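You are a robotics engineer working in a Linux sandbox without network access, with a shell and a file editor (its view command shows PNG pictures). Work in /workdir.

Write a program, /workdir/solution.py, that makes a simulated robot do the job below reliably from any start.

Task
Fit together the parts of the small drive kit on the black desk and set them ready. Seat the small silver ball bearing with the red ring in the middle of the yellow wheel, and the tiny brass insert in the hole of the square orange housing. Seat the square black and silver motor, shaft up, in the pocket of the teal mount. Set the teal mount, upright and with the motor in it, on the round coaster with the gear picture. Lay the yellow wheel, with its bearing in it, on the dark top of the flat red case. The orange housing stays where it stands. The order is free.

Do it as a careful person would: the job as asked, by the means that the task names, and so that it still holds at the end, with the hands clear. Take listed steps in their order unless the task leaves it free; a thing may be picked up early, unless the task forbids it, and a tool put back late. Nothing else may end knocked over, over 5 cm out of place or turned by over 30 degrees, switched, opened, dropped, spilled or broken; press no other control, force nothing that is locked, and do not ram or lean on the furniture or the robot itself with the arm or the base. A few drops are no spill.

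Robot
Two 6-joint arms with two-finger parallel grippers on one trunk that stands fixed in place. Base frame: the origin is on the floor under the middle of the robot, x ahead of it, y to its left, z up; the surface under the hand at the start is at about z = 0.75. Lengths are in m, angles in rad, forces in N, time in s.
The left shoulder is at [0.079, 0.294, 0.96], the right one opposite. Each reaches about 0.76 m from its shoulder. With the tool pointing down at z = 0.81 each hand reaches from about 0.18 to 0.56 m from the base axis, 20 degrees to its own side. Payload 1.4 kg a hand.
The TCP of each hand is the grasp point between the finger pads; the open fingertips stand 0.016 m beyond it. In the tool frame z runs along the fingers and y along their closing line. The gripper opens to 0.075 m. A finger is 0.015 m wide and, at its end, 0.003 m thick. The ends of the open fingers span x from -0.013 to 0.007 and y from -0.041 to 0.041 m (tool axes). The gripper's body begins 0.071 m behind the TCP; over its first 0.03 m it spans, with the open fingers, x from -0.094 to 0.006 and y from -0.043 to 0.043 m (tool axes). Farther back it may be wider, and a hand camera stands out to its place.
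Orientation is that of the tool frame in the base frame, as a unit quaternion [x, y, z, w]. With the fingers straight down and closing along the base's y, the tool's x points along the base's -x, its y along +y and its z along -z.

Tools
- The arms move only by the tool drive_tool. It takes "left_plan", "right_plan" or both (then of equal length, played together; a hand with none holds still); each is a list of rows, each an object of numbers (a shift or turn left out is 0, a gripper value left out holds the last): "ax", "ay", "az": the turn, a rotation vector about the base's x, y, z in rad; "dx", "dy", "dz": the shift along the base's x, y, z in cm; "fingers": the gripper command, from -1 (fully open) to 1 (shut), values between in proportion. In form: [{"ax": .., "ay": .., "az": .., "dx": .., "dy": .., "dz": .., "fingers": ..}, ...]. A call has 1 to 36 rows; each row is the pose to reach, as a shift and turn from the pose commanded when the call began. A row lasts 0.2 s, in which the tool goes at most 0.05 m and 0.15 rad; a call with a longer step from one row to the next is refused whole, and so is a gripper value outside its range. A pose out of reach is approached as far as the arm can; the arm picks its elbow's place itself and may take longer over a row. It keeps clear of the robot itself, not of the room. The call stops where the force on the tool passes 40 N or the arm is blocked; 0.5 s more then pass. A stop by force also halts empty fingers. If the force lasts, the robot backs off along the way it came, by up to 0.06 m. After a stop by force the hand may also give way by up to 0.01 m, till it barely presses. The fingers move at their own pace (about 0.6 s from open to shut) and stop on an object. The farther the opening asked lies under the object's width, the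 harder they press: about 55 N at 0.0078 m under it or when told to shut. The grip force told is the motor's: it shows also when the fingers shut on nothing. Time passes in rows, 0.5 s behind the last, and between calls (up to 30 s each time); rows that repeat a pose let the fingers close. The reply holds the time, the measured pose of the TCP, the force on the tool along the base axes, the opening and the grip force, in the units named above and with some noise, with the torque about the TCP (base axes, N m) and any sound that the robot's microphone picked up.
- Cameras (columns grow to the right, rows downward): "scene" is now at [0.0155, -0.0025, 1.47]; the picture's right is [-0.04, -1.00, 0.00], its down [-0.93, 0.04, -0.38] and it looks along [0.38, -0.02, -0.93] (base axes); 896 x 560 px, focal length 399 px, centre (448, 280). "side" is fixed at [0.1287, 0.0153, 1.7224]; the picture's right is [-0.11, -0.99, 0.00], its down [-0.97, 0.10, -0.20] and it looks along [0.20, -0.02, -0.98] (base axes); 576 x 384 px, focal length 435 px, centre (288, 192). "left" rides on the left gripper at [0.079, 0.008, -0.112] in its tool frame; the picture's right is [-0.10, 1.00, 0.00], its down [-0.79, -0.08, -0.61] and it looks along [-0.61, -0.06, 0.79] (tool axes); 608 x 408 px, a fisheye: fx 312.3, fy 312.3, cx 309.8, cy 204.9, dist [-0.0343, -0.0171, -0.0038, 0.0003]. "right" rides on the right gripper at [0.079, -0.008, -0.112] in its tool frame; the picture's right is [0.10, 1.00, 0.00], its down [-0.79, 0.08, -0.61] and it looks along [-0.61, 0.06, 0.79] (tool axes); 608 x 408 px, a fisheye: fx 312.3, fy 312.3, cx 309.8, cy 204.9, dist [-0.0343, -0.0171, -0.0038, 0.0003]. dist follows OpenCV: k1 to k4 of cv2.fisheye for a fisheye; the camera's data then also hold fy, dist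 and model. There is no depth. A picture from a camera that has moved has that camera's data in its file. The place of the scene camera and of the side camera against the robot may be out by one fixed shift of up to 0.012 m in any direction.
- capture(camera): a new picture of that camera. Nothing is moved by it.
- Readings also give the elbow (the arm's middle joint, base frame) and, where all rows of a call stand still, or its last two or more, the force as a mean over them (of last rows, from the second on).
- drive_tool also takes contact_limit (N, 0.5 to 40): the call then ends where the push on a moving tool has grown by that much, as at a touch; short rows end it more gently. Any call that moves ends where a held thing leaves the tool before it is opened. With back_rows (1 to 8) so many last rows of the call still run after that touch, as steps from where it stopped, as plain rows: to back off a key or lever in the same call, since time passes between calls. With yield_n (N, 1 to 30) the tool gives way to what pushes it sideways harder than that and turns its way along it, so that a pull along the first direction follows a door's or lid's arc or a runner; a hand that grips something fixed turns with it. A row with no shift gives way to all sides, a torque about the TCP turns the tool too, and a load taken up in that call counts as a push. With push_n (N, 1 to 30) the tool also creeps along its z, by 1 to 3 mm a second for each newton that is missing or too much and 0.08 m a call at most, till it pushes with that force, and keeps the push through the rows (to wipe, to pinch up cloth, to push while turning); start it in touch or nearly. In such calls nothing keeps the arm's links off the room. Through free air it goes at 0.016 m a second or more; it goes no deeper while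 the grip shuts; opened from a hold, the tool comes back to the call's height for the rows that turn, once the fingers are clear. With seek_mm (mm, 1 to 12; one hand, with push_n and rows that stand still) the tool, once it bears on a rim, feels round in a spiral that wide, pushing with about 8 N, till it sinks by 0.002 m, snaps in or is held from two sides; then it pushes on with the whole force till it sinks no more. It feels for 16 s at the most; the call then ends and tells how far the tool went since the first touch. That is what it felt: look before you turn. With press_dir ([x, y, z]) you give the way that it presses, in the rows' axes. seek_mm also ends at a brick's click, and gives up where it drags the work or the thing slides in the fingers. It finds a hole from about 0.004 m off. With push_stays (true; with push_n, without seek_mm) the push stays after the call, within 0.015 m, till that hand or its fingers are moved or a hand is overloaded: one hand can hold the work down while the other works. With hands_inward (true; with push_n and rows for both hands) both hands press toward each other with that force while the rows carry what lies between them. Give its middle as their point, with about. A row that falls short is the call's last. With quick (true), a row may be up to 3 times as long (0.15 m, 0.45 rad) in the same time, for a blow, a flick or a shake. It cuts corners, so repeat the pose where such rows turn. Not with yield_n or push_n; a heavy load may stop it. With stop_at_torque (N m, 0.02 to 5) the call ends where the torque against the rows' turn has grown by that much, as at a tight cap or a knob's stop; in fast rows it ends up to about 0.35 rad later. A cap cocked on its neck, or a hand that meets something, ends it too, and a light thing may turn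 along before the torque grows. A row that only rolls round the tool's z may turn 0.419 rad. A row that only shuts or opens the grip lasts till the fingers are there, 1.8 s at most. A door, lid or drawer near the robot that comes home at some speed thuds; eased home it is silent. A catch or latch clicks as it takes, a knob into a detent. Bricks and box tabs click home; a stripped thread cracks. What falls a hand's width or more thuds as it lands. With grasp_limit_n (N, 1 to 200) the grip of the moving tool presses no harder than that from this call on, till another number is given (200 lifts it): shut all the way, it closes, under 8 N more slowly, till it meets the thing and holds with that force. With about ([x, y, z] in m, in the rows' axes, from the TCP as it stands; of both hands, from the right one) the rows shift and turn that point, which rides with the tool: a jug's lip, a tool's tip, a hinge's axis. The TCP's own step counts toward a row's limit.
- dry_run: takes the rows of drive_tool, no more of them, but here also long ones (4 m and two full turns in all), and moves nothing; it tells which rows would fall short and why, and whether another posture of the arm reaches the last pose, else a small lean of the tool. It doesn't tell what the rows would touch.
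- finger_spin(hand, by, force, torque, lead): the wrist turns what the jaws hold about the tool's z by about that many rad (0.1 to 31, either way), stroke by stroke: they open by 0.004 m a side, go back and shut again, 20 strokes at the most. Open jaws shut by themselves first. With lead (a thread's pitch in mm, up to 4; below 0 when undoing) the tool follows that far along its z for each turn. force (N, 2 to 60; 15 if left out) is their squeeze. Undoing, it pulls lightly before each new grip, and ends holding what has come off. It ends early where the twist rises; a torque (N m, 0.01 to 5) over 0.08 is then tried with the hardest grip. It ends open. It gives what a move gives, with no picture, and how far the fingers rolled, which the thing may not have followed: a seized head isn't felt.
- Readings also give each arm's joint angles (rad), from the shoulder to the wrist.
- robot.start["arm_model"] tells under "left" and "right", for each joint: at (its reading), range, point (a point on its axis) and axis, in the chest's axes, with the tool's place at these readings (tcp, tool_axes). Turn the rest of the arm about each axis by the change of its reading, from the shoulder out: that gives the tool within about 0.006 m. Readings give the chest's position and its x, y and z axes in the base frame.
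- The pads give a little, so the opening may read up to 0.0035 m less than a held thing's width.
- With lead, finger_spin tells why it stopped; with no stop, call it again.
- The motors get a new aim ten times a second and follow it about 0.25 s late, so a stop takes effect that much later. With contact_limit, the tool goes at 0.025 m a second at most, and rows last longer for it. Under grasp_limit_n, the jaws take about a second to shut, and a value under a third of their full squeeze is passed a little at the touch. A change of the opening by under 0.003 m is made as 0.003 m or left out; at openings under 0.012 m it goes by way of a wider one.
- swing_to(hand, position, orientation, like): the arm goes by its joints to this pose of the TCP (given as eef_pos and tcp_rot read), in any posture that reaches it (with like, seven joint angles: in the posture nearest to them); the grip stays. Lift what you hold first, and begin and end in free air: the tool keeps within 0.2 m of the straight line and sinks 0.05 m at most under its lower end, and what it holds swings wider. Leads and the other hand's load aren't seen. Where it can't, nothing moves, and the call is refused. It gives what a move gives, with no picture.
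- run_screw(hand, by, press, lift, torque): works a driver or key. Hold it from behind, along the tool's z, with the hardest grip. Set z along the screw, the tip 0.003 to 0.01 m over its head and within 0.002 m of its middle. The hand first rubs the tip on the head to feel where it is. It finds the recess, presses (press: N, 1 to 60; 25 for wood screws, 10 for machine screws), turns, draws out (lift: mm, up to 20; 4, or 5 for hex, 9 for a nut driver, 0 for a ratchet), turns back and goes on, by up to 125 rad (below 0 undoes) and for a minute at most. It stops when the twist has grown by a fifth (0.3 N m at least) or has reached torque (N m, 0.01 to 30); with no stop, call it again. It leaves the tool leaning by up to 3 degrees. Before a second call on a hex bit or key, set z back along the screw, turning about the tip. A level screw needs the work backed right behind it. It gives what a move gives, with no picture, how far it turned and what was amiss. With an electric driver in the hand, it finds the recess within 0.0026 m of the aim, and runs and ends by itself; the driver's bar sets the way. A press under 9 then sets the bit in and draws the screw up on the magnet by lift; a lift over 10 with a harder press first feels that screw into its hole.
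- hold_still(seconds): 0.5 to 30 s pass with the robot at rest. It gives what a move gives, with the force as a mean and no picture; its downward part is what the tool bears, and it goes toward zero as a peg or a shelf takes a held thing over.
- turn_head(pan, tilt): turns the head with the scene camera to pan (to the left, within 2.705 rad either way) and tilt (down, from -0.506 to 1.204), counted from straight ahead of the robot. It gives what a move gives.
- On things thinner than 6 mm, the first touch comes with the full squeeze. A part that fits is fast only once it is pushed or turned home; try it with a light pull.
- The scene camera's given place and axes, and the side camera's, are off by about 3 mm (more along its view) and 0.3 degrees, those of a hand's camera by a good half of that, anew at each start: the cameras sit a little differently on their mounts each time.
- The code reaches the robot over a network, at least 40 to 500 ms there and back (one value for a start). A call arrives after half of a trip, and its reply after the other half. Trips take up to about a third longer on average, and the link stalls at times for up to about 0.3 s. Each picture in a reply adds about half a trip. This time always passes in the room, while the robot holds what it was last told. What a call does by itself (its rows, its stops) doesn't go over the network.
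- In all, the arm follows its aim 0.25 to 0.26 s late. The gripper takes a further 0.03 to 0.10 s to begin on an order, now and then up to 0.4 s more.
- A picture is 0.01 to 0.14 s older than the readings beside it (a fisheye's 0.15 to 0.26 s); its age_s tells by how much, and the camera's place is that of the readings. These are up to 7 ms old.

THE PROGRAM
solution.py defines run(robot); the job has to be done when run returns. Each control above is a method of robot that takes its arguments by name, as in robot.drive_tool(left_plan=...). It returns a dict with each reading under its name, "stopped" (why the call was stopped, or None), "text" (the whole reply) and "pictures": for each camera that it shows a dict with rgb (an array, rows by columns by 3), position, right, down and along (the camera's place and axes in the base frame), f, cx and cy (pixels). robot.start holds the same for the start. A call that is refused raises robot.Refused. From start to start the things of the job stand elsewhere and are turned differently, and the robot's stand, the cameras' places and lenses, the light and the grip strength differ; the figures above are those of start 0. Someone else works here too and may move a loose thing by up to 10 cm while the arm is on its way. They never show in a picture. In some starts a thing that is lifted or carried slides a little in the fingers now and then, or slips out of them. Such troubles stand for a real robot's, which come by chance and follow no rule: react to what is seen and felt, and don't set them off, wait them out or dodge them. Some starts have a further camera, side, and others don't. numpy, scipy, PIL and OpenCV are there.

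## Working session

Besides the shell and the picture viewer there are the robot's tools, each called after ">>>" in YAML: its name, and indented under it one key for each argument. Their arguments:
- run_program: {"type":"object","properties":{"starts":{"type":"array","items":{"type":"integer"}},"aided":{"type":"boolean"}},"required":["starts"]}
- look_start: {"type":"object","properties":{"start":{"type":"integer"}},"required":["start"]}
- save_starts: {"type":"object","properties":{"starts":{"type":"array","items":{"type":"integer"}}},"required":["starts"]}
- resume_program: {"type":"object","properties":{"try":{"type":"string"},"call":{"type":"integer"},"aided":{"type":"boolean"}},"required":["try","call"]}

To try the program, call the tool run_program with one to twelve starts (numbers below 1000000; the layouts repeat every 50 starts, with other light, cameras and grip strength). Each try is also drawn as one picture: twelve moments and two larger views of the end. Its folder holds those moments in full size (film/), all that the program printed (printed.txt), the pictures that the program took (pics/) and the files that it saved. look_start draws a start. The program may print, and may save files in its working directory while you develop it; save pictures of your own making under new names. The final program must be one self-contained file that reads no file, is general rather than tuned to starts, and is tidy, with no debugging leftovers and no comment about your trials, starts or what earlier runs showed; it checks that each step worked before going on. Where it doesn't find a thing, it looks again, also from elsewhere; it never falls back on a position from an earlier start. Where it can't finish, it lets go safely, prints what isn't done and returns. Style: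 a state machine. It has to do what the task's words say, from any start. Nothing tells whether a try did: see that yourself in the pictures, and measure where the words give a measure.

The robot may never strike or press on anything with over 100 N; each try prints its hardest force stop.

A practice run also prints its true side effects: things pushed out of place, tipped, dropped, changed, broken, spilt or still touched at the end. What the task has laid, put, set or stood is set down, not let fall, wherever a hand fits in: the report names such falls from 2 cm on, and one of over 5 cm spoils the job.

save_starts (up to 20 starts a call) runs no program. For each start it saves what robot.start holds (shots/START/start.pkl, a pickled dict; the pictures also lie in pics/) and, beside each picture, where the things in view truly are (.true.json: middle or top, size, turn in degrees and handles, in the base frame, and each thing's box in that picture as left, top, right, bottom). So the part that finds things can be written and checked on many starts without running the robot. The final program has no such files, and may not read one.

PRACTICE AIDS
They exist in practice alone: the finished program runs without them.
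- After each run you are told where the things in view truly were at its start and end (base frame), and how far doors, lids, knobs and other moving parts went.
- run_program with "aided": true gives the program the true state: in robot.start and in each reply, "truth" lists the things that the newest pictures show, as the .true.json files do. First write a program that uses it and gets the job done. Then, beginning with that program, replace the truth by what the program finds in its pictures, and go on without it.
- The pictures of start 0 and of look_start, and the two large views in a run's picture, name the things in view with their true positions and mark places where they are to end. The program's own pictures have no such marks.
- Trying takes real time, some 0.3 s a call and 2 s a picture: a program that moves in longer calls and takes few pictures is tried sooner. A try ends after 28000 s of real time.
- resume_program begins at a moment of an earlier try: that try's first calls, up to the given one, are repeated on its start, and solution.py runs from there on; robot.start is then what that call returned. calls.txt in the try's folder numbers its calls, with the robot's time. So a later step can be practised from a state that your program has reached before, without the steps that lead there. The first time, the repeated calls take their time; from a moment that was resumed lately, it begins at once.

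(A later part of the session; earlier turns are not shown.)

View /workdir/v/a.png

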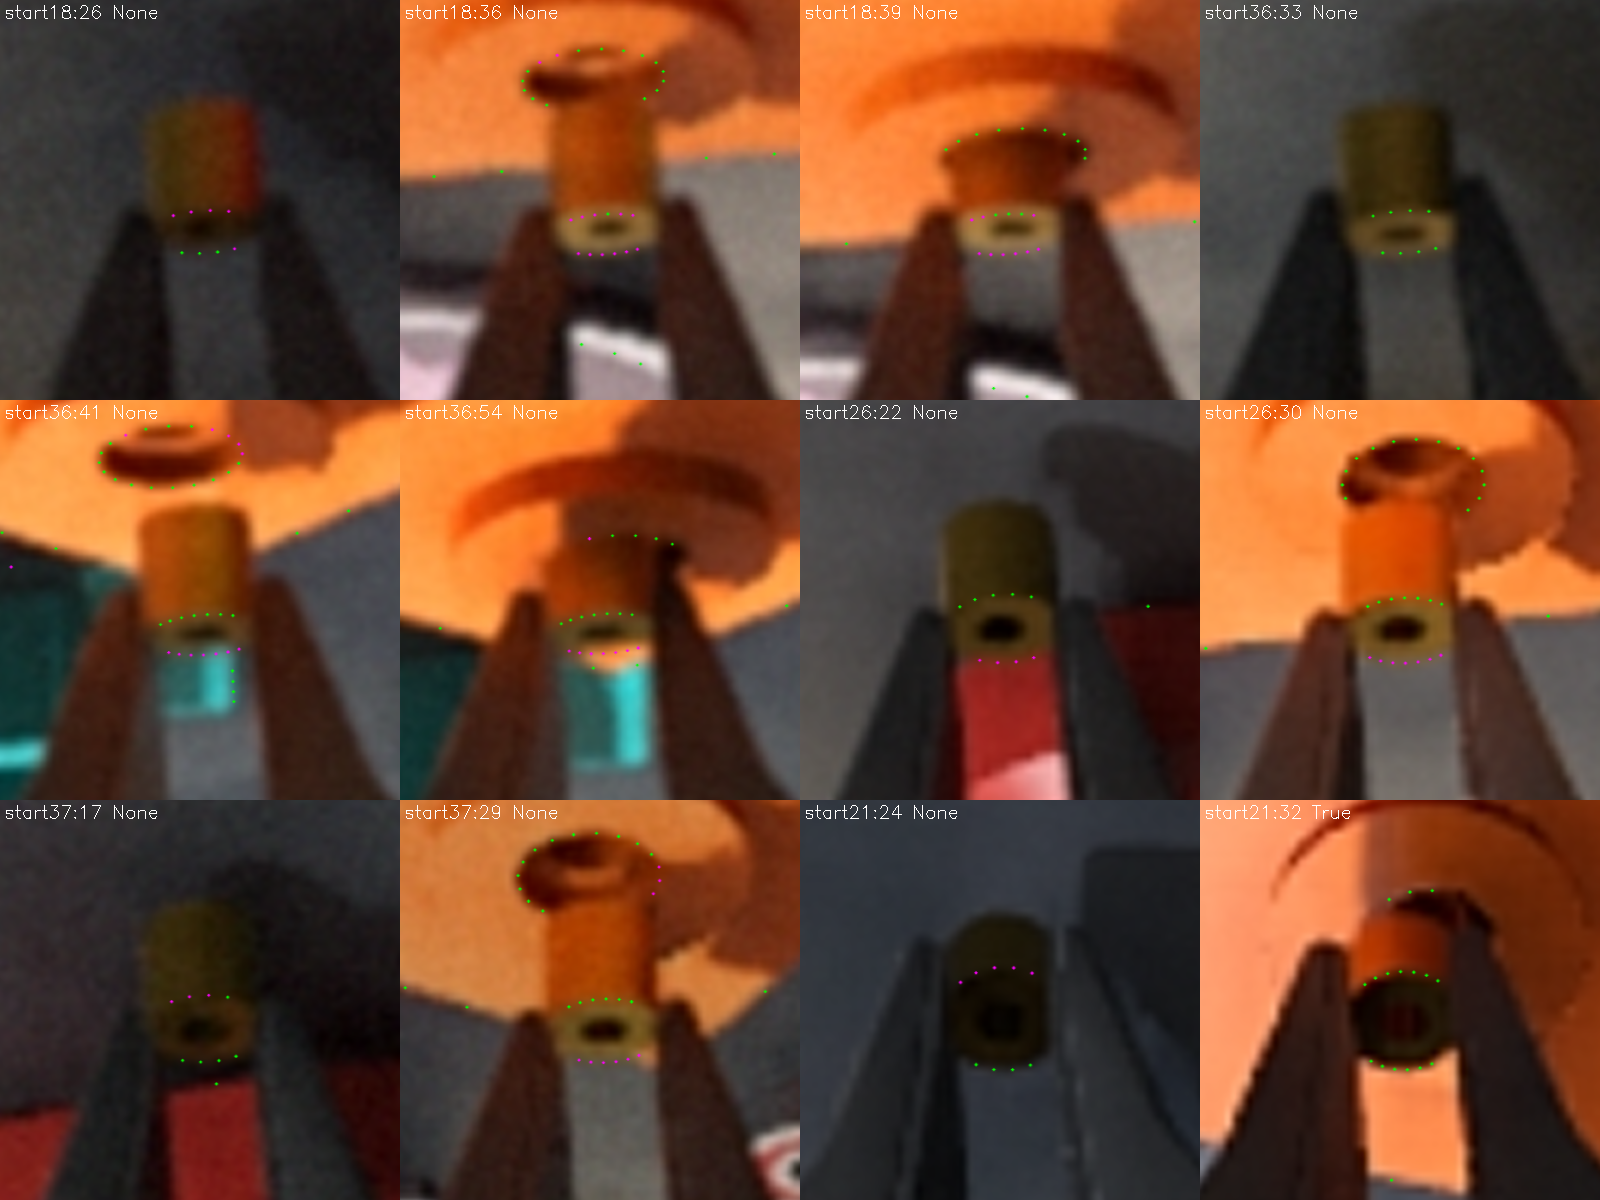

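```bash
cd /workdir && ls && wc -l src/*.py
```

```text
V.pkl
a6.py
ba.py
build.py
cal.py
cam.py
cases.py
crop.py
dev.py
devtail.py
e1.py
e2.py
e3.py
e4.py
e5.py
ed.py
em.py
em2.py
exp.sh
fing.py
g1.py
g2.py
good_012.py
held.py
instr.py
j2.py
j3.py
j4.py
j5.py
j6.py
j7.py
joints.py
kin.py
lg.py
m1.py
m10.py
m11.py
m12.pkl
m12.py
m13.pkl
m13.py
m14.py
m2.py
m3.py
m4.py
m5.pkl
m5.py
m6.py
m7.py
m8.py
m9.py
motor_cases.pkl
p1.py
p2.py
p3.py
p4.py
p5.py
p6.py
p7.py
p8.py
pic.py
pics
prog.py
q1.py
q2.py
q3.py
r11.sh
replay.py
runs
shots
show.py
snap.py
solution.py
src
src_012
src_015
src_016
src_018
src_old007
start0
summ.py
sv.py
t10.py
t11.py
t12.py
t13.py
t14.py
t15.py
t16.py
t2.py
t3.py
t4.py
t5.py
t6.py
t7.py
t8.py
t9.py
t_search.py
tr.py
tv.sh
v
vis.py
x1.py
x2.py
x3.py
x4.py
x5.py
x6.py
x7.py
z.py
  131 src/a_geometry.py
  191 src/b_things.py
  172 src/c_view.py
  140 src/d_arm.py
  293 src/e_world.py
  170 src/f_plan.py
  504 src/g_job.py
 1601 total
```

```bash
cd /workdir && cat src/a_geometry.py src/b_*.py src/c_*.py
```

```text
"""Fits the drive kit together and sets it ready.

The head camera finds the things. A Kalman filter matches edge models of them to every
picture and so learns where they are, where the hands truly are and how a part sits in the
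fingers. A state machine (class Job) takes each part to its place and checks every step.
"""
import contextlib
import math
from collections import namedtuple

import cv2
import numpy as np
from scipy.ndimage import gaussian_filter1d
from scipy.spatial import ConvexHull
from scipy.spatial.transform import Rotation

MM = 0.001
DESK = 0.75
HOVER = 92 * MM
UP = np.array([0.0, 0.0, 1.0])
SIDES = ("left", "right")


# ------------------------------------------------------------------------------ geometry

def skew(v):
    return np.array([[0, -v[2], v[1]], [v[2], 0, -v[0]], [-v[1], v[0], 0]])


def unit(vectors):
    return vectors / (np.linalg.norm(vectors, axis=-1, keepdims=True) + 1e-12)


def turn(vector):
    return Rotation.from_rotvec(vector).as_matrix()


def turn_between(a, b):
    """The rotation vector that takes pose a to pose b, in base axes."""
    return Rotation.from_matrix(b[..., :3, :3] @ np.swapaxes(a[..., :3, :3], -1, -2)).as_rotvec()


def frame(rotation, place):
    """4x4 poses from rotations and places."""
    rotation, place = np.asarray(rotation), np.asarray(place)
    pose = np.zeros(np.broadcast(rotation[..., 0, 0], place[..., 0]).shape + (4, 4))
    pose[..., :3, :3], pose[..., :3, 3], pose[..., 3, 3] = rotation, place, 1
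    return pose


def upright(place, yaw=0.0):
    return frame(turn(np.multiply.outer(yaw, UP)), place)


def shifted(pose, shift):
    return frame(pose[..., :3, :3], pose[..., :3, 3] + shift)


def mapped(pose, points):
    return points @ np.swapaxes(pose[..., :3, :3], -1, -2) + pose[..., None, :3, 3]


def yaw_of(pose):
    """The turn about the vertical of a thing, or the heading of a hand."""
    return math.atan2(-pose[0, 1], pose[1, 1])


def wrapped(angle, period=2 * math.pi):
    return (angle + period / 2) % period - period / 2


def tool_axes(heading, tilt):
    """Fingers down, their tips swung forward by tilt about the level closing line."""
    return turn(np.multiply.outer(heading, UP)) @ turn([0, -tilt, 0]) @ np.diag([-1.0, 1.0, -1.0])


def between(a, b, count):
    """Poses on the straight way from a to b, with b as the last."""
    share = np.arange(1, count + 1)[:, None] / count
    return frame(turn(share * turn_between(a, b)) @ a[:3, :3], a[:3, 3] + share * (b - a)[:3, 3])


def circle(radius, count=32, centre=(0, 0)):
    """An outline as points (mm) and outward normals."""
    angles = (np.arange(count) + 0.5) * 2 * math.pi / count
    normals = np.c_[np.cos(angles), np.sin(angles)]
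    return normals * radius + centre, normals


def rectangle(half_x, half_y, count=8, corner=3):
    points, normals = [], []
    for out, half, nx, ny in ((half_x, half_y, 1, 0), (half_y, half_x, 0, 1),
                              (half_x, half_y, -1, 0), (half_y, half_x, 0, -1)):
        along = np.linspace(corner - half, half - corner, count)
        points.append(np.c_[nx * out - ny * along, ny * out + nx * along])
        normals.append(np.tile([float(nx), float(ny)], (count, 1)))
    return np.vstack(points), np.vstack(normals)


def joined(outlines):
    return tuple(np.vstack(column) for column in zip(*outlines))


def raised(outline, height):
    return np.c_[outline[0], np.full(len(outline[0]), height)] * MM


class Solid:
    """The convex hull of some corners."""

    def __init__(self, corners):
        self.corners = corners
        planes = np.unique(ConvexHull(corners).equations.round(7), axis=0)
        self.normals, self.offsets = planes[:, :3].T, -planes[:, 3]

    def distance(self, pose, points):
        return ((points - pose[:3, 3]) @ pose[:3, :3] @ self.normals - self.offsets).max(-1)

    def entry(self, pose, eye, points, margin):
        """Where rays from the eye (0) through the points (1) enter it; inf if they miss."""
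        origin = (eye - pose[:3, 3]) @ pose[:3, :3]
        rate = (points - eye) @ pose[:3, :3] @ self.normals
        share = (self.offsets + margin - origin @ self.normals) / np.where(np.abs(rate) < 1e-12, 1e-12, rate)
        first, last = np.where(rate < 0, share, 0).max(1), np.where(rate >= 0, share, 9).min(1)
        return np.where(first < last, first, np.inf)


def prism(outline, bottom, top):
    return Solid(np.vstack([raised(outline, bottom), raised(outline, top)]))


# ---------------------------------------------------------------------------- the things

CHANNELS = {"yellow": (0.5, 0.5, -1), "orange": (1, 0, -1), "teal": (-1, 0.5, 0.5),
            "red": (1, -0.5, -0.5), "grey": (0.33, 0.34, 0.33), "warm": (0.7, 0.3, 0), "rust": (1, -1, 0)}
FAR, ALL, NEAR = -1, 0, 1

# An edge is a level outline (mm). Its inside is brighter (sign 1), darker (-1) or either
# (0) in its channel. It shows on the side far from the camera, on the near side or all round. It counts
# "always", from "close" by or from "afar", while the thing is "empty", or while it is "apart"
# from its host or "at" it, since bare metal mirrors what is round it.
Edge = namedtuple("Edge", "outline height channel sign side when", defaults=("always",))


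class Shape:
    """A thing's model: convex solids, edges, a patch of known colour and its symmetry.

    The plainer a thing is, the more a search insists on bare surface round it.
    """

    CANDIDATES = 8

    def __init__(self, solids, edges, patch, colour, period=0.0, plainness=0.4):
        self.solids = [prism(*body) for body in solids]
        self.base = raised(solids[0][0], 0)
        self.radius = np.hypot(*self.base[:, :2].T).max()
        self.top = patch[1] * MM
        self.patch = raised(*patch)
        self.colour = unit(np.array(colour))
        self.period, self.plainness = period, plainness
        self.edges = edges
        self.points = np.vstack([raised(edge.outline, edge.height) for edge in edges])
        self.normals = np.pad(np.vstack([edge.outline[1] for edge in edges]), ((0, 0), (0, 1)))
        self.group = np.repeat(np.arange(len(edges)), [len(edge.outline[0]) for edge in edges])
        self.channel, self.sign, self.side, self.when = (
            np.array(column)[self.group] for column in list(zip(*edges))[2:])

    def spots(self, above, pitch):
        """How much the thing seems to be at each place of a picture from straight above; under 0 if not."""
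        width = 0.6 * self.radius / pitch
        return cv2.GaussianBlur(above, (0, 0), width) - cv2.GaussianBlur(above, (0, 0), 2 * width) - 1

    def likeness(self, view, pose):
        """How well the picture's colours agree with the thing at this pose (0 to 1)."""
        colours = view.colours(mapped(pose, self.patch))
        angles = np.arccos(np.minimum(unit(colours) @ self.colour, 1))
        return 1 / (1 + (np.quantile(angles, 0.4) / 0.3) ** 4)

    def fills(self, view, pose):
        """Whether the thing is in its seat, which has much the same outline when it is empty."""
        return self.likeness(view, pose) > 0.1


class Insert(Shape):
    """Its brass is yellower than the housing round it; the empty hole is not."""

    def fills(self, view, pose):
        own, around = (view.colours(mapped(pose, points)) + 5 for points in (self.patch, raised(circle(8.5, 16), 3.5)))
        return np.median(own[:, 1] / own[:, 0]) > 1.05 * np.median(around[:, 1] / around[:, 0])


class Motor(Shape):
    """It has no colour to go by, but an even top with a shaft in it, and black sides."""

    CANDIDATES = 24

    def spots(self, above, pitch):
        shade = np.log(cv2.GaussianBlur(above, (0, 0), 0.5) + 10)
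        slope = np.hypot(cv2.Sobel(shade, -1, 1, 0), cv2.Sobel(shade, -1, 0, 1))
        radii = np.hypot(*np.mgrid[-15:16, -15:16]) * pitch / MM
        rings = [(radii >= inner) & (radii <= outer) for inner, outer in ((20, 26), (12, 17), (0, 8))]
        kernel = sum(weight * ring / ring.sum() for weight, ring in zip((1, -1, 0.5), rings))
        return cv2.filter2D(slope / (slope + 0.24), -1, kernel) - 0.3

    def likeness(self, view, pose):
        def shades(points):
            return np.log(view.colours(mapped(pose, points)).mean(-1) + 10)

        top = shades(self.patch)
        uneven = np.quantile(np.abs(top - np.median(top)), 0.75)
        facing = MOTOR_SIDES[1] @ pose[:3, :2].T @ unit(view.eye - pose[:3, 3]) > 0.15
        side = min(np.median(shades(raised(MOTOR_SIDES, height)[facing])) for height in (18, 27)) if facing.any() else 0
        black = 1 / (1 + math.exp(5 * (side - np.median(top) + 0.65))) if facing.any() else 0.7
        return super().likeness(view, pose) * black / (1 + (uneven / 0.4) ** 4)


def box(half_x, half_y):
    return rectangle(half_x, half_y, 7, 0)


MOTOR_SIDES = rectangle(21.1, 21.1, 10, 5)
SCREW_HOLES = joined([circle(1.15, 5, (x, y)) for x in (-15.5, 15.5) for y in (-15.5, 15.5)])

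SHAPES = {
    "coaster": Shape(
        [(circle(50, 16), 0, 8)],
        [Edge(circle(49.9, 40), 8.2, "grey", 1, FAR), Edge(circle(44.4, 40), 7.8, "grey", -1, ALL)],
        (circle(47, 16), 8), (1, 0.97, 1), plainness=1),
    "mount": Shape(
        [(box(45, 28), 0, 4), (box(28, 28), 4, 25)],
        [Edge(rectangle(27.85, 27.85), 24.7, "teal", 1, FAR),
         Edge(rectangle(44.8, 27.8, 12), 3.0, "teal", 1, FAR),
         Edge(rectangle(44.9, 28, 12), 1.6, "teal", 1, NEAR),
         Edge(rectangle(22.9, 22.9), 24.3, "teal", -1, ALL)],
        (rectangle(25.5, 25.5, 4), 25), (0.2, 1, 1), math.pi),
    "wheel": Shape(
        [(circle(22, 16), 0, 16)],
        [Edge(circle(22.1), 15.9, "yellow", 1, FAR), Edge(circle(21.7), 0, "yellow", 1, NEAR),
         Edge(circle(11.85, 24), 16, "warm", -1, ALL, "empty")],
        (circle(17, 12), 16), (1, 0.92, 0.17)),
    "housing": Shape(
        [(box(25, 25), 0, 20), (circle(11, 16), 20, 23.5)],
        [Edge(rectangle(25.27, 25.27), 20, "orange", 1, FAR),
         Edge(rectangle(25.06, 25.06), -0.2, "orange", 1, NEAR),
         Edge(circle(5.68, 20), 23.4, "warm", -1, ALL, "empty")],
        (rectangle(18, 18, 4), 20), (1, 0.5, 0.17), math.pi / 2),
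    "case": Shape(
        [(box(62, 35), 0, 20)],
        [Edge(rectangle(62.9, 35.4, 8, 15), 16.3, "red", 1, FAR),
         Edge(rectangle(62.5, 34.9, 8, 15), 2.5, "red", 1, NEAR),
         Edge(rectangle(52.6, 26, 8, 12), 20.8, "red", -1, ALL)],
        (rectangle(57, 30, 4, 15), 19), (1, 0.25, 0.25), math.pi),
    "motor": Motor(
        [(box(21, 21), 0, 34.4), (box(17, 17), 34.4, 38), (circle(2.5, 8), 38, 60)],
        [Edge(MOTOR_SIDES, 34.7, "grey", 1, ALL, "afar"), Edge(MOTOR_SIDES, 34.7, "grey", 0, ALL, "close"),
         Edge(MOTOR_SIDES, 6.7, "grey", -1, NEAR, "close"), Edge(MOTOR_SIDES, 2.6, "grey", 1, NEAR, "close"),
         Edge(circle(11, 28), 38, "grey", 0, NEAR, "close"), Edge(SCREW_HOLES, 38.7, "grey", -1, ALL, "close")],
        (circle(15, 32), 38), (1, 1, 1), math.pi / 2, plainness=0.6),
    "bearing": Shape(
        [(circle(11, 16), 0, 7)],
        [Edge(circle(8.6, 24), 6.8, "red", 1, ALL), Edge(circle(5.65, 16), 6.8, "red", -1, ALL, "close"),
         Edge(circle(11.1, 24), 6.9, "grey", 1, ALL, "apart"), Edge(circle(3.55, 12), 6.9, "grey", -1, ALL, "apart"),
         Edge(circle(10.9, 24), 6.9, "yellow", -1, ALL, "at")],
        (circle(7.1, 12), 7), (1, 0.5, 0.5), plainness=3),
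    "insert": Insert(
        [(circle(4.4, 16), 0, 9)],
        [Edge(circle(4.6, 20), 8.7, "orange", 1, ALL, "apart"), Edge(circle(4.4, 28), 8.9, "rust", -1, ALL, "at")],
        (circle(3, 8), 9), (1, 0.75, 0.35), plainness=3),
}

# How a part is gripped: its width, the height of the fingertips over its foot and how far that
# may be off, and its weight (N).
Grip = namedtuple("Grip", "width tips leeway weight")
GRIPS = {"insert": Grip(9 * MM, 3.4 * MM, 1.3 * MM, 0.0), "bearing": Grip(22 * MM, 3.1 * MM, 1.1 * MM, 0.1),
         "motor": Grip(42 * MM, 23 * MM, 3 * MM, 2.5), "wheel": Grip(44 * MM, 4 * MM, 3.5 * MM, 0.3),
         "mount": Grip(56 * MM, 9 * MM, 3 * MM, 0.4)}

# Where a part goes: the heights of the host's mouth and seat and how far off it may come down.
# A step without a host takes the part to a spot on the desk.
Step = namedtuple("Step", "part host mouth seat play spot", defaults=((0, 0, 0),))
STEPS = (Step("insert", "housing", 23.5 * MM, 20 * MM, 0.9 * MM),
         Step("bearing", "wheel", 16 * MM, 12.5 * MM, 0.7 * MM),
         Step("motor", "mount", 25 * MM, 5 * MM, 1.2 * MM),
         Step("wheel", "case", 20 * MM, 20 * MM, 3 * MM),
         Step("mount", "coaster", 8 * MM, 8 * MM, 3 * MM))
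GOALS = {step[:2]: step for step in STEPS}
HOSTS = {step.part: step.host for step in STEPS if step.seat < step.mouth}


# ------------------------------------------------------------------------------ the hand

OPEN = 75 * MM
TIP = np.array([1.5, 0, 16]) * MM
TIP_HALF = 5.5 * MM
CAMERA_PLACES = {"left": MM * np.array([79, 7.8, -112.3]), "right": MM * np.array([79, -7.8, -112.3])}

# One finger in the tool frame (mm), y counted from its pad.
FINGER_OUTLINE = MM * np.array([
    (-7.4, 0, 12.2), (-11.4, 0, 8.2), (-16.2, 0, 2.2), (-21.7, 0, -5.8), (-27, 0, -13.8),
    (-31.9, 0, -21.8), (-37, 0, -29.8), (-43.6, 0, -37.8), (7.4, 1.4, 12.2), (7.4, 2.7, 8.2),
    (7.4, 3.8, 2.2), (7.4, 5.2, -5.8), (7.4, 6.8, -13.8), (7.4, 10, -21.8), (7.4, 13.3, -29.8),
    (7.4, 16.6, -37.8), (7.4, 20, -45.8), (3.4, 0, 14.5), (-0.6, 0, 14.8)])
FINGER_SKIN = MM * np.array([
    (x, y, z) for z, back, thick in ((16, -4, 3), (8, -11, 4), (0, -18, 5), (-10, -25, 6), (-22, -32, 10),
                                     (-34, -41, 15), (-46, -50, 20), (-60, -60, 22))
    for x in np.linspace(back, 7.4, 2 + (7 - back) // 12) for y in (0, thick)])
FINGER_SOLIDS = [Solid(FINGER_SKIN * [1, sign, 1]) for sign in (1, -1)]
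PALM_SOLID = Solid(MM * np.array([(x, y, z) for x in (-94, 8) for y in (-50, 50) for z in (-62, -140)]))

# Balls (x, y, z, radius) that cover the gripper's body, the wrist and the camera on its stalk.
HAND_BALLS = MM * np.array(
    [(x, y, -86, 16) for x in (-80, -56, -32, -8) for y in (-36, -12, 12, 36)]
    + [(-44, 0, -130, 48), (-44, 0, -186, 48), (85, 0, -120, 28), (55, 0, -120, 14), (28, 0, -120, 14)])
CUBE = np.array([(x, y, z) for x in (-1, 1) for y in (-1, 1) for z in (-1, 1)])
HAND_SOLID = Solid((HAND_BALLS[:, None, :3] + HAND_BALLS[:, None, 3:] * CUBE).reshape(-1, 3))


def both_fingers(points, opening):
    one = points + [0, opening / 2, 0]
    return np.vstack([one, one * [1, -1, 1]])


# ------------------------------------------------------------------------------ pictures

Outline = namedtuple("Outline", "index points pixels normals share")
STEEP = math.sin(math.radians(33))


class View:
    """One picture with its lens. pose is the best guess of the camera's true pose."""

    BORDER = 130

    def __init__(self, camera, picture):
        self.camera = camera
        self.rgb = picture["rgb"].astype(np.float32)
        self.size = np.array(self.rgb.shape[1::-1])
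        axes = Rotation.from_matrix(np.array([picture[key] for key in ("right", "down", "along")]).T)
        self.told = self.pose = frame(axes.as_matrix(), picture["position"])
        self.focal = np.array([picture["f"], picture.get("fy", picture["f"])])
        self.centre = np.array([picture["cx"], picture["cy"]]) - 0.5
        self.fisheye = np.r_[1, picture["dist"]][::-1] if picture.get("model") == "fisheye" else None
        self.blocks = []
        self.cache = {}

    @property
    def eye(self):
        return self.pose[:3, 3]

    def image(self, points):
        """Pixels of points given in the camera's frame."""
        if self.fisheye is None:
            return points[..., :2] / np.maximum(points[..., 2:], 1e-3) * self.focal + self.centre
        off = np.hypot(points[..., 0], points[..., 1]) + 1e-12
        angle = np.minimum(np.arctan2(off, points[..., 2]), 1.35)
        bent = angle * np.polyval(self.fisheye, angle ** 2)
        return points[..., :2] * (bent / off)[..., None] * self.focal + self.centre

    def project(self, points):
        return self.image((points - self.eye) @ self.pose[:3, :3])

    def inside(self, pixels):
        ok = ((pixels > 3) & (pixels < self.size - 4)).all(-1)
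        return ok if self.fisheye is None else ok & (np.linalg.norm(pixels - self.centre, axis=-1) < 292)

    def jacobian(self, points):
        """Pixels per metre that the points move: (points, 2, 3)."""
        return np.moveaxis(self.project(points + 1e-5 * np.eye(3)[:, None]) - self.project(points), 0, 2) / 1e-5

    def scale(self, point):
        return self.focal[0] / np.linalg.norm(point - self.eye)

    @staticmethod
    def sample(image, pixels, mode=cv2.INTER_LINEAR):
        pixels = pixels.astype(np.float32)
        return cv2.remap(image, pixels[..., 0], pixels[..., 1], mode, borderMode=cv2.BORDER_REPLICATE)

    def channel(self, name):
        if name not in self.cache:
            self.cache[name] = self.rgb @ np.float32(CHANNELS[name])
        return self.cache[name]

    def directions(self, name, blur):
        """The channel's gradient, squashed to about unit length on a clear edge."""
        if (name, blur) not in self.cache:
            smooth = cv2.GaussianBlur(self.channel(name), (0, 0), blur)
            slope = np.dstack([cv2.Sobel(smooth, -1, 1, 0), cv2.Sobel(smooth, -1, 0, 1)]) / 8
            slope /= np.linalg.norm(slope, axis=2, keepdims=True) + 2.7 / blur
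            self.cache[name, blur] = np.pad(slope, ((self.BORDER,) * 2, (self.BORDER,) * 2, (0, 0)))
        return self.cache[name, blur]

    def outline(self, shape, pose, others, conditions):
        """The edge points of a thing at this pose that the picture should show."""
        points, normals = mapped(pose, shape.points), shape.normals @ pose[:3, :3].T
        sight = unit(self.eye - points)
        rim = shape.side != ALL
        ok = ~rim | ((normals * sight).sum(1) * shape.side > 0.15 * (shape.side == NEAR))
        conditions = ["always", "close" if self.scale(pose[:3, 3]) > 1 / MM else "afar", *conditions]
        ok &= np.isin(shape.when, conditions) & (sight @ pose[:3, 2] > 0.2)
        beside = points + 2 * MM * np.where(rim[:, None], normals, sight)
        for solid in shape.solids:
            hit = solid.entry(pose, self.eye, beside, -0.3 * MM)
            ok &= np.where(shape.side == FAR, np.isinf(hit), hit > 1)
        unhidden = max(1, ok.sum())
        pixels = self.project(points)
        ok &= self.inside(pixels)
        for solid, where in list(others) + self.blocks:
            if ok.any():
                ok[ok] = solid.entry(where, self.eye, points[ok], 0.7 * MM) > 1
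        points, normals, pixels = points[ok], normals[ok], pixels[ok]
        along = self.project(points + np.cross(pose[:3, 2], normals) * 1e-4) - pixels
        across = unit(along[:, ::-1] * [-1, 1])
        across *= np.sign(((self.project(points + normals * 1e-4) - pixels) * across).sum(1))[:, None]
        return Outline(np.flatnonzero(ok), points, pixels, across, ok.sum() / unhidden)

    def slide(self, shape, outline, reach, blur=0.9):
        """The best score (0 to 1) of the outline when slid by up to reach pixels, and that shift."""
        reach = int(min(reach, self.BORDER))
        score = np.zeros((2 * reach + 1, 2 * reach + 1), np.float32)
        corners = np.rint(outline.pixels).astype(int) + self.BORDER - reach
        for (u, v), normal, k in zip(corners, outline.normals.astype(np.float32), outline.index):
            fall = self.directions(shape.channel[k], blur)[v:v + 2 * reach + 1, u:u + 2 * reach + 1] @ -normal
            score += fall * int(shape.sign[k]) if shape.sign[k] else np.abs(fall)
        _, best, _, place = cv2.minMaxLoc(score)
        return best / len(corners), np.array(place) - reach

    def edges(self, shape, outline, reach):
        """How far along its normal each point's edge lies (pixels), and how strong it is."""
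        steps = np.arange(-reach - 2.5, reach + 2.51, 0.25)
        lines = outline.pixels[:, None] + outline.normals[:, None] * steps[:, None]
        along = outline.normals[:, None, ::-1] * [-1, 1]
        profile = np.zeros(lines.shape[:2], np.float32)
        channels = shape.channel[outline.index]
        for name in set(channels):
            own = channels == name
            for aside in (-0.7, 0, 0.7):
                profile[own] += self.sample(self.channel(name), lines[own] + aside * along[own], cv2.INTER_CUBIC) / 3
        fall, sign = -4 * gaussian_filter1d(profile, 2.6, order=1, mode="nearest"), shape.sign[outline.index, None]
        fall = np.where(sign, fall * sign, np.abs(fall))
        middle, steps = fall[:, 1:-1], steps[1:-1]
        peak = (middle > fall[:, :-2]) & (middle >= fall[:, 2:]) & (np.abs(steps) <= reach) & (middle > 2.5)
        merit = peak * np.sqrt(np.abs(middle)) / (1 + (steps / (0.6 * reach)) ** 2)
        best, found = merit.argmax(1), merit.max(1) > 0
        before, top, after = (fall[np.arange(len(best)), best + k] for k in range(3))
        offset = steps[best] + 0.125 * (before - after) / np.minimum(before - 2 * top + after, -1e-6)
        return offset * found, top * found

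    def colours(self, points):
        return self.sample(self.rgb, self.project(points)[None])[0] + 1

    def uncovered(self, others):
        """A mask of the picture without the hand and the other things."""
        mask = self.inside(np.dstack(np.meshgrid(*map(np.arange, self.size)))).astype(np.uint8)
        for solid, where in others + self.blocks:
            pixels = self.project(mapped(where, solid.corners))
            if self.inside(pixels).any():
                cv2.fillConvexPoly(mask, cv2.convexHull(np.rint(pixels).astype(np.int32)), 0)
        return cv2.erode(mask, np.ones((5, 5)))

    def blobs(self, shape, centre, reach, others):
        """Places on the level of centre, within reach, where a spot of the thing's size stands out.

        Each comes with a merit (0 to 1) that is high where bare surface lies all round it.
        """
        pitch = min(2 * MM, shape.radius / 4)
        steps = np.arange(-reach, reach, pitch)
        grid = np.stack(np.meshgrid(centre[0] + steps, centre[1] + steps, centre[2]), -1)[:, :, 0]
        pixels, mask = self.project(grid + UP * shape.top), self.uncovered(others)
        shown = (self.sample(mask, pixels, cv2.INTER_NEAREST) > 0) & (unit(self.eye - grid)[..., 2] > STEEP)
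        if not shown.any():
            return []
        surface = np.median(self.sample(self.rgb, pixels)[shown], axis=0) + 1
        above = self.sample(self.channel(shape.edges[0].channel), pixels)
        above[~shown] = np.median(above[shown])
        spot = shape.spots(above, pitch)
        peaks = (spot == cv2.dilate(spot, np.ones((7, 7)))) & (spot > 0) & shown
        if not peaks.any():
            return []
        places, ring = grid[peaks], raised(circle(shape.radius / MM + 5, 24), 0)
        beyond = (places - self.eye) @ ring.T > 0
        around = self.project(places[:, None] + ring + beyond[..., None] * UP * shape.top)
        colours, free = self.sample(self.rgb, around), self.sample(mask, around, cv2.INTER_NEAREST)
        gain = colours.sum(-1) / surface.sum()
        plain = (gain < 1.7) & (np.linalg.norm(colours - gain[..., None] * surface, axis=-1) < 16)
        bare = (plain * free).sum(1) / np.maximum(free.sum(1), 6)
        merit = bare ** shape.plainness
        return [(places[k], merit[k]) for k in np.argsort(-spot[peaks] * merit)]

    def contrast(self):
        smooth = cv2.GaussianBlur(np.log(self.rgb + 10), (0, 0), 0.8)
        slope = np.sqrt((cv2.Sobel(smooth, -1, 1, 0) ** 2 + cv2.Sobel(smooth, -1, 0, 1) ** 2).mean(2))
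        return slope / (slope + 0.5)
```

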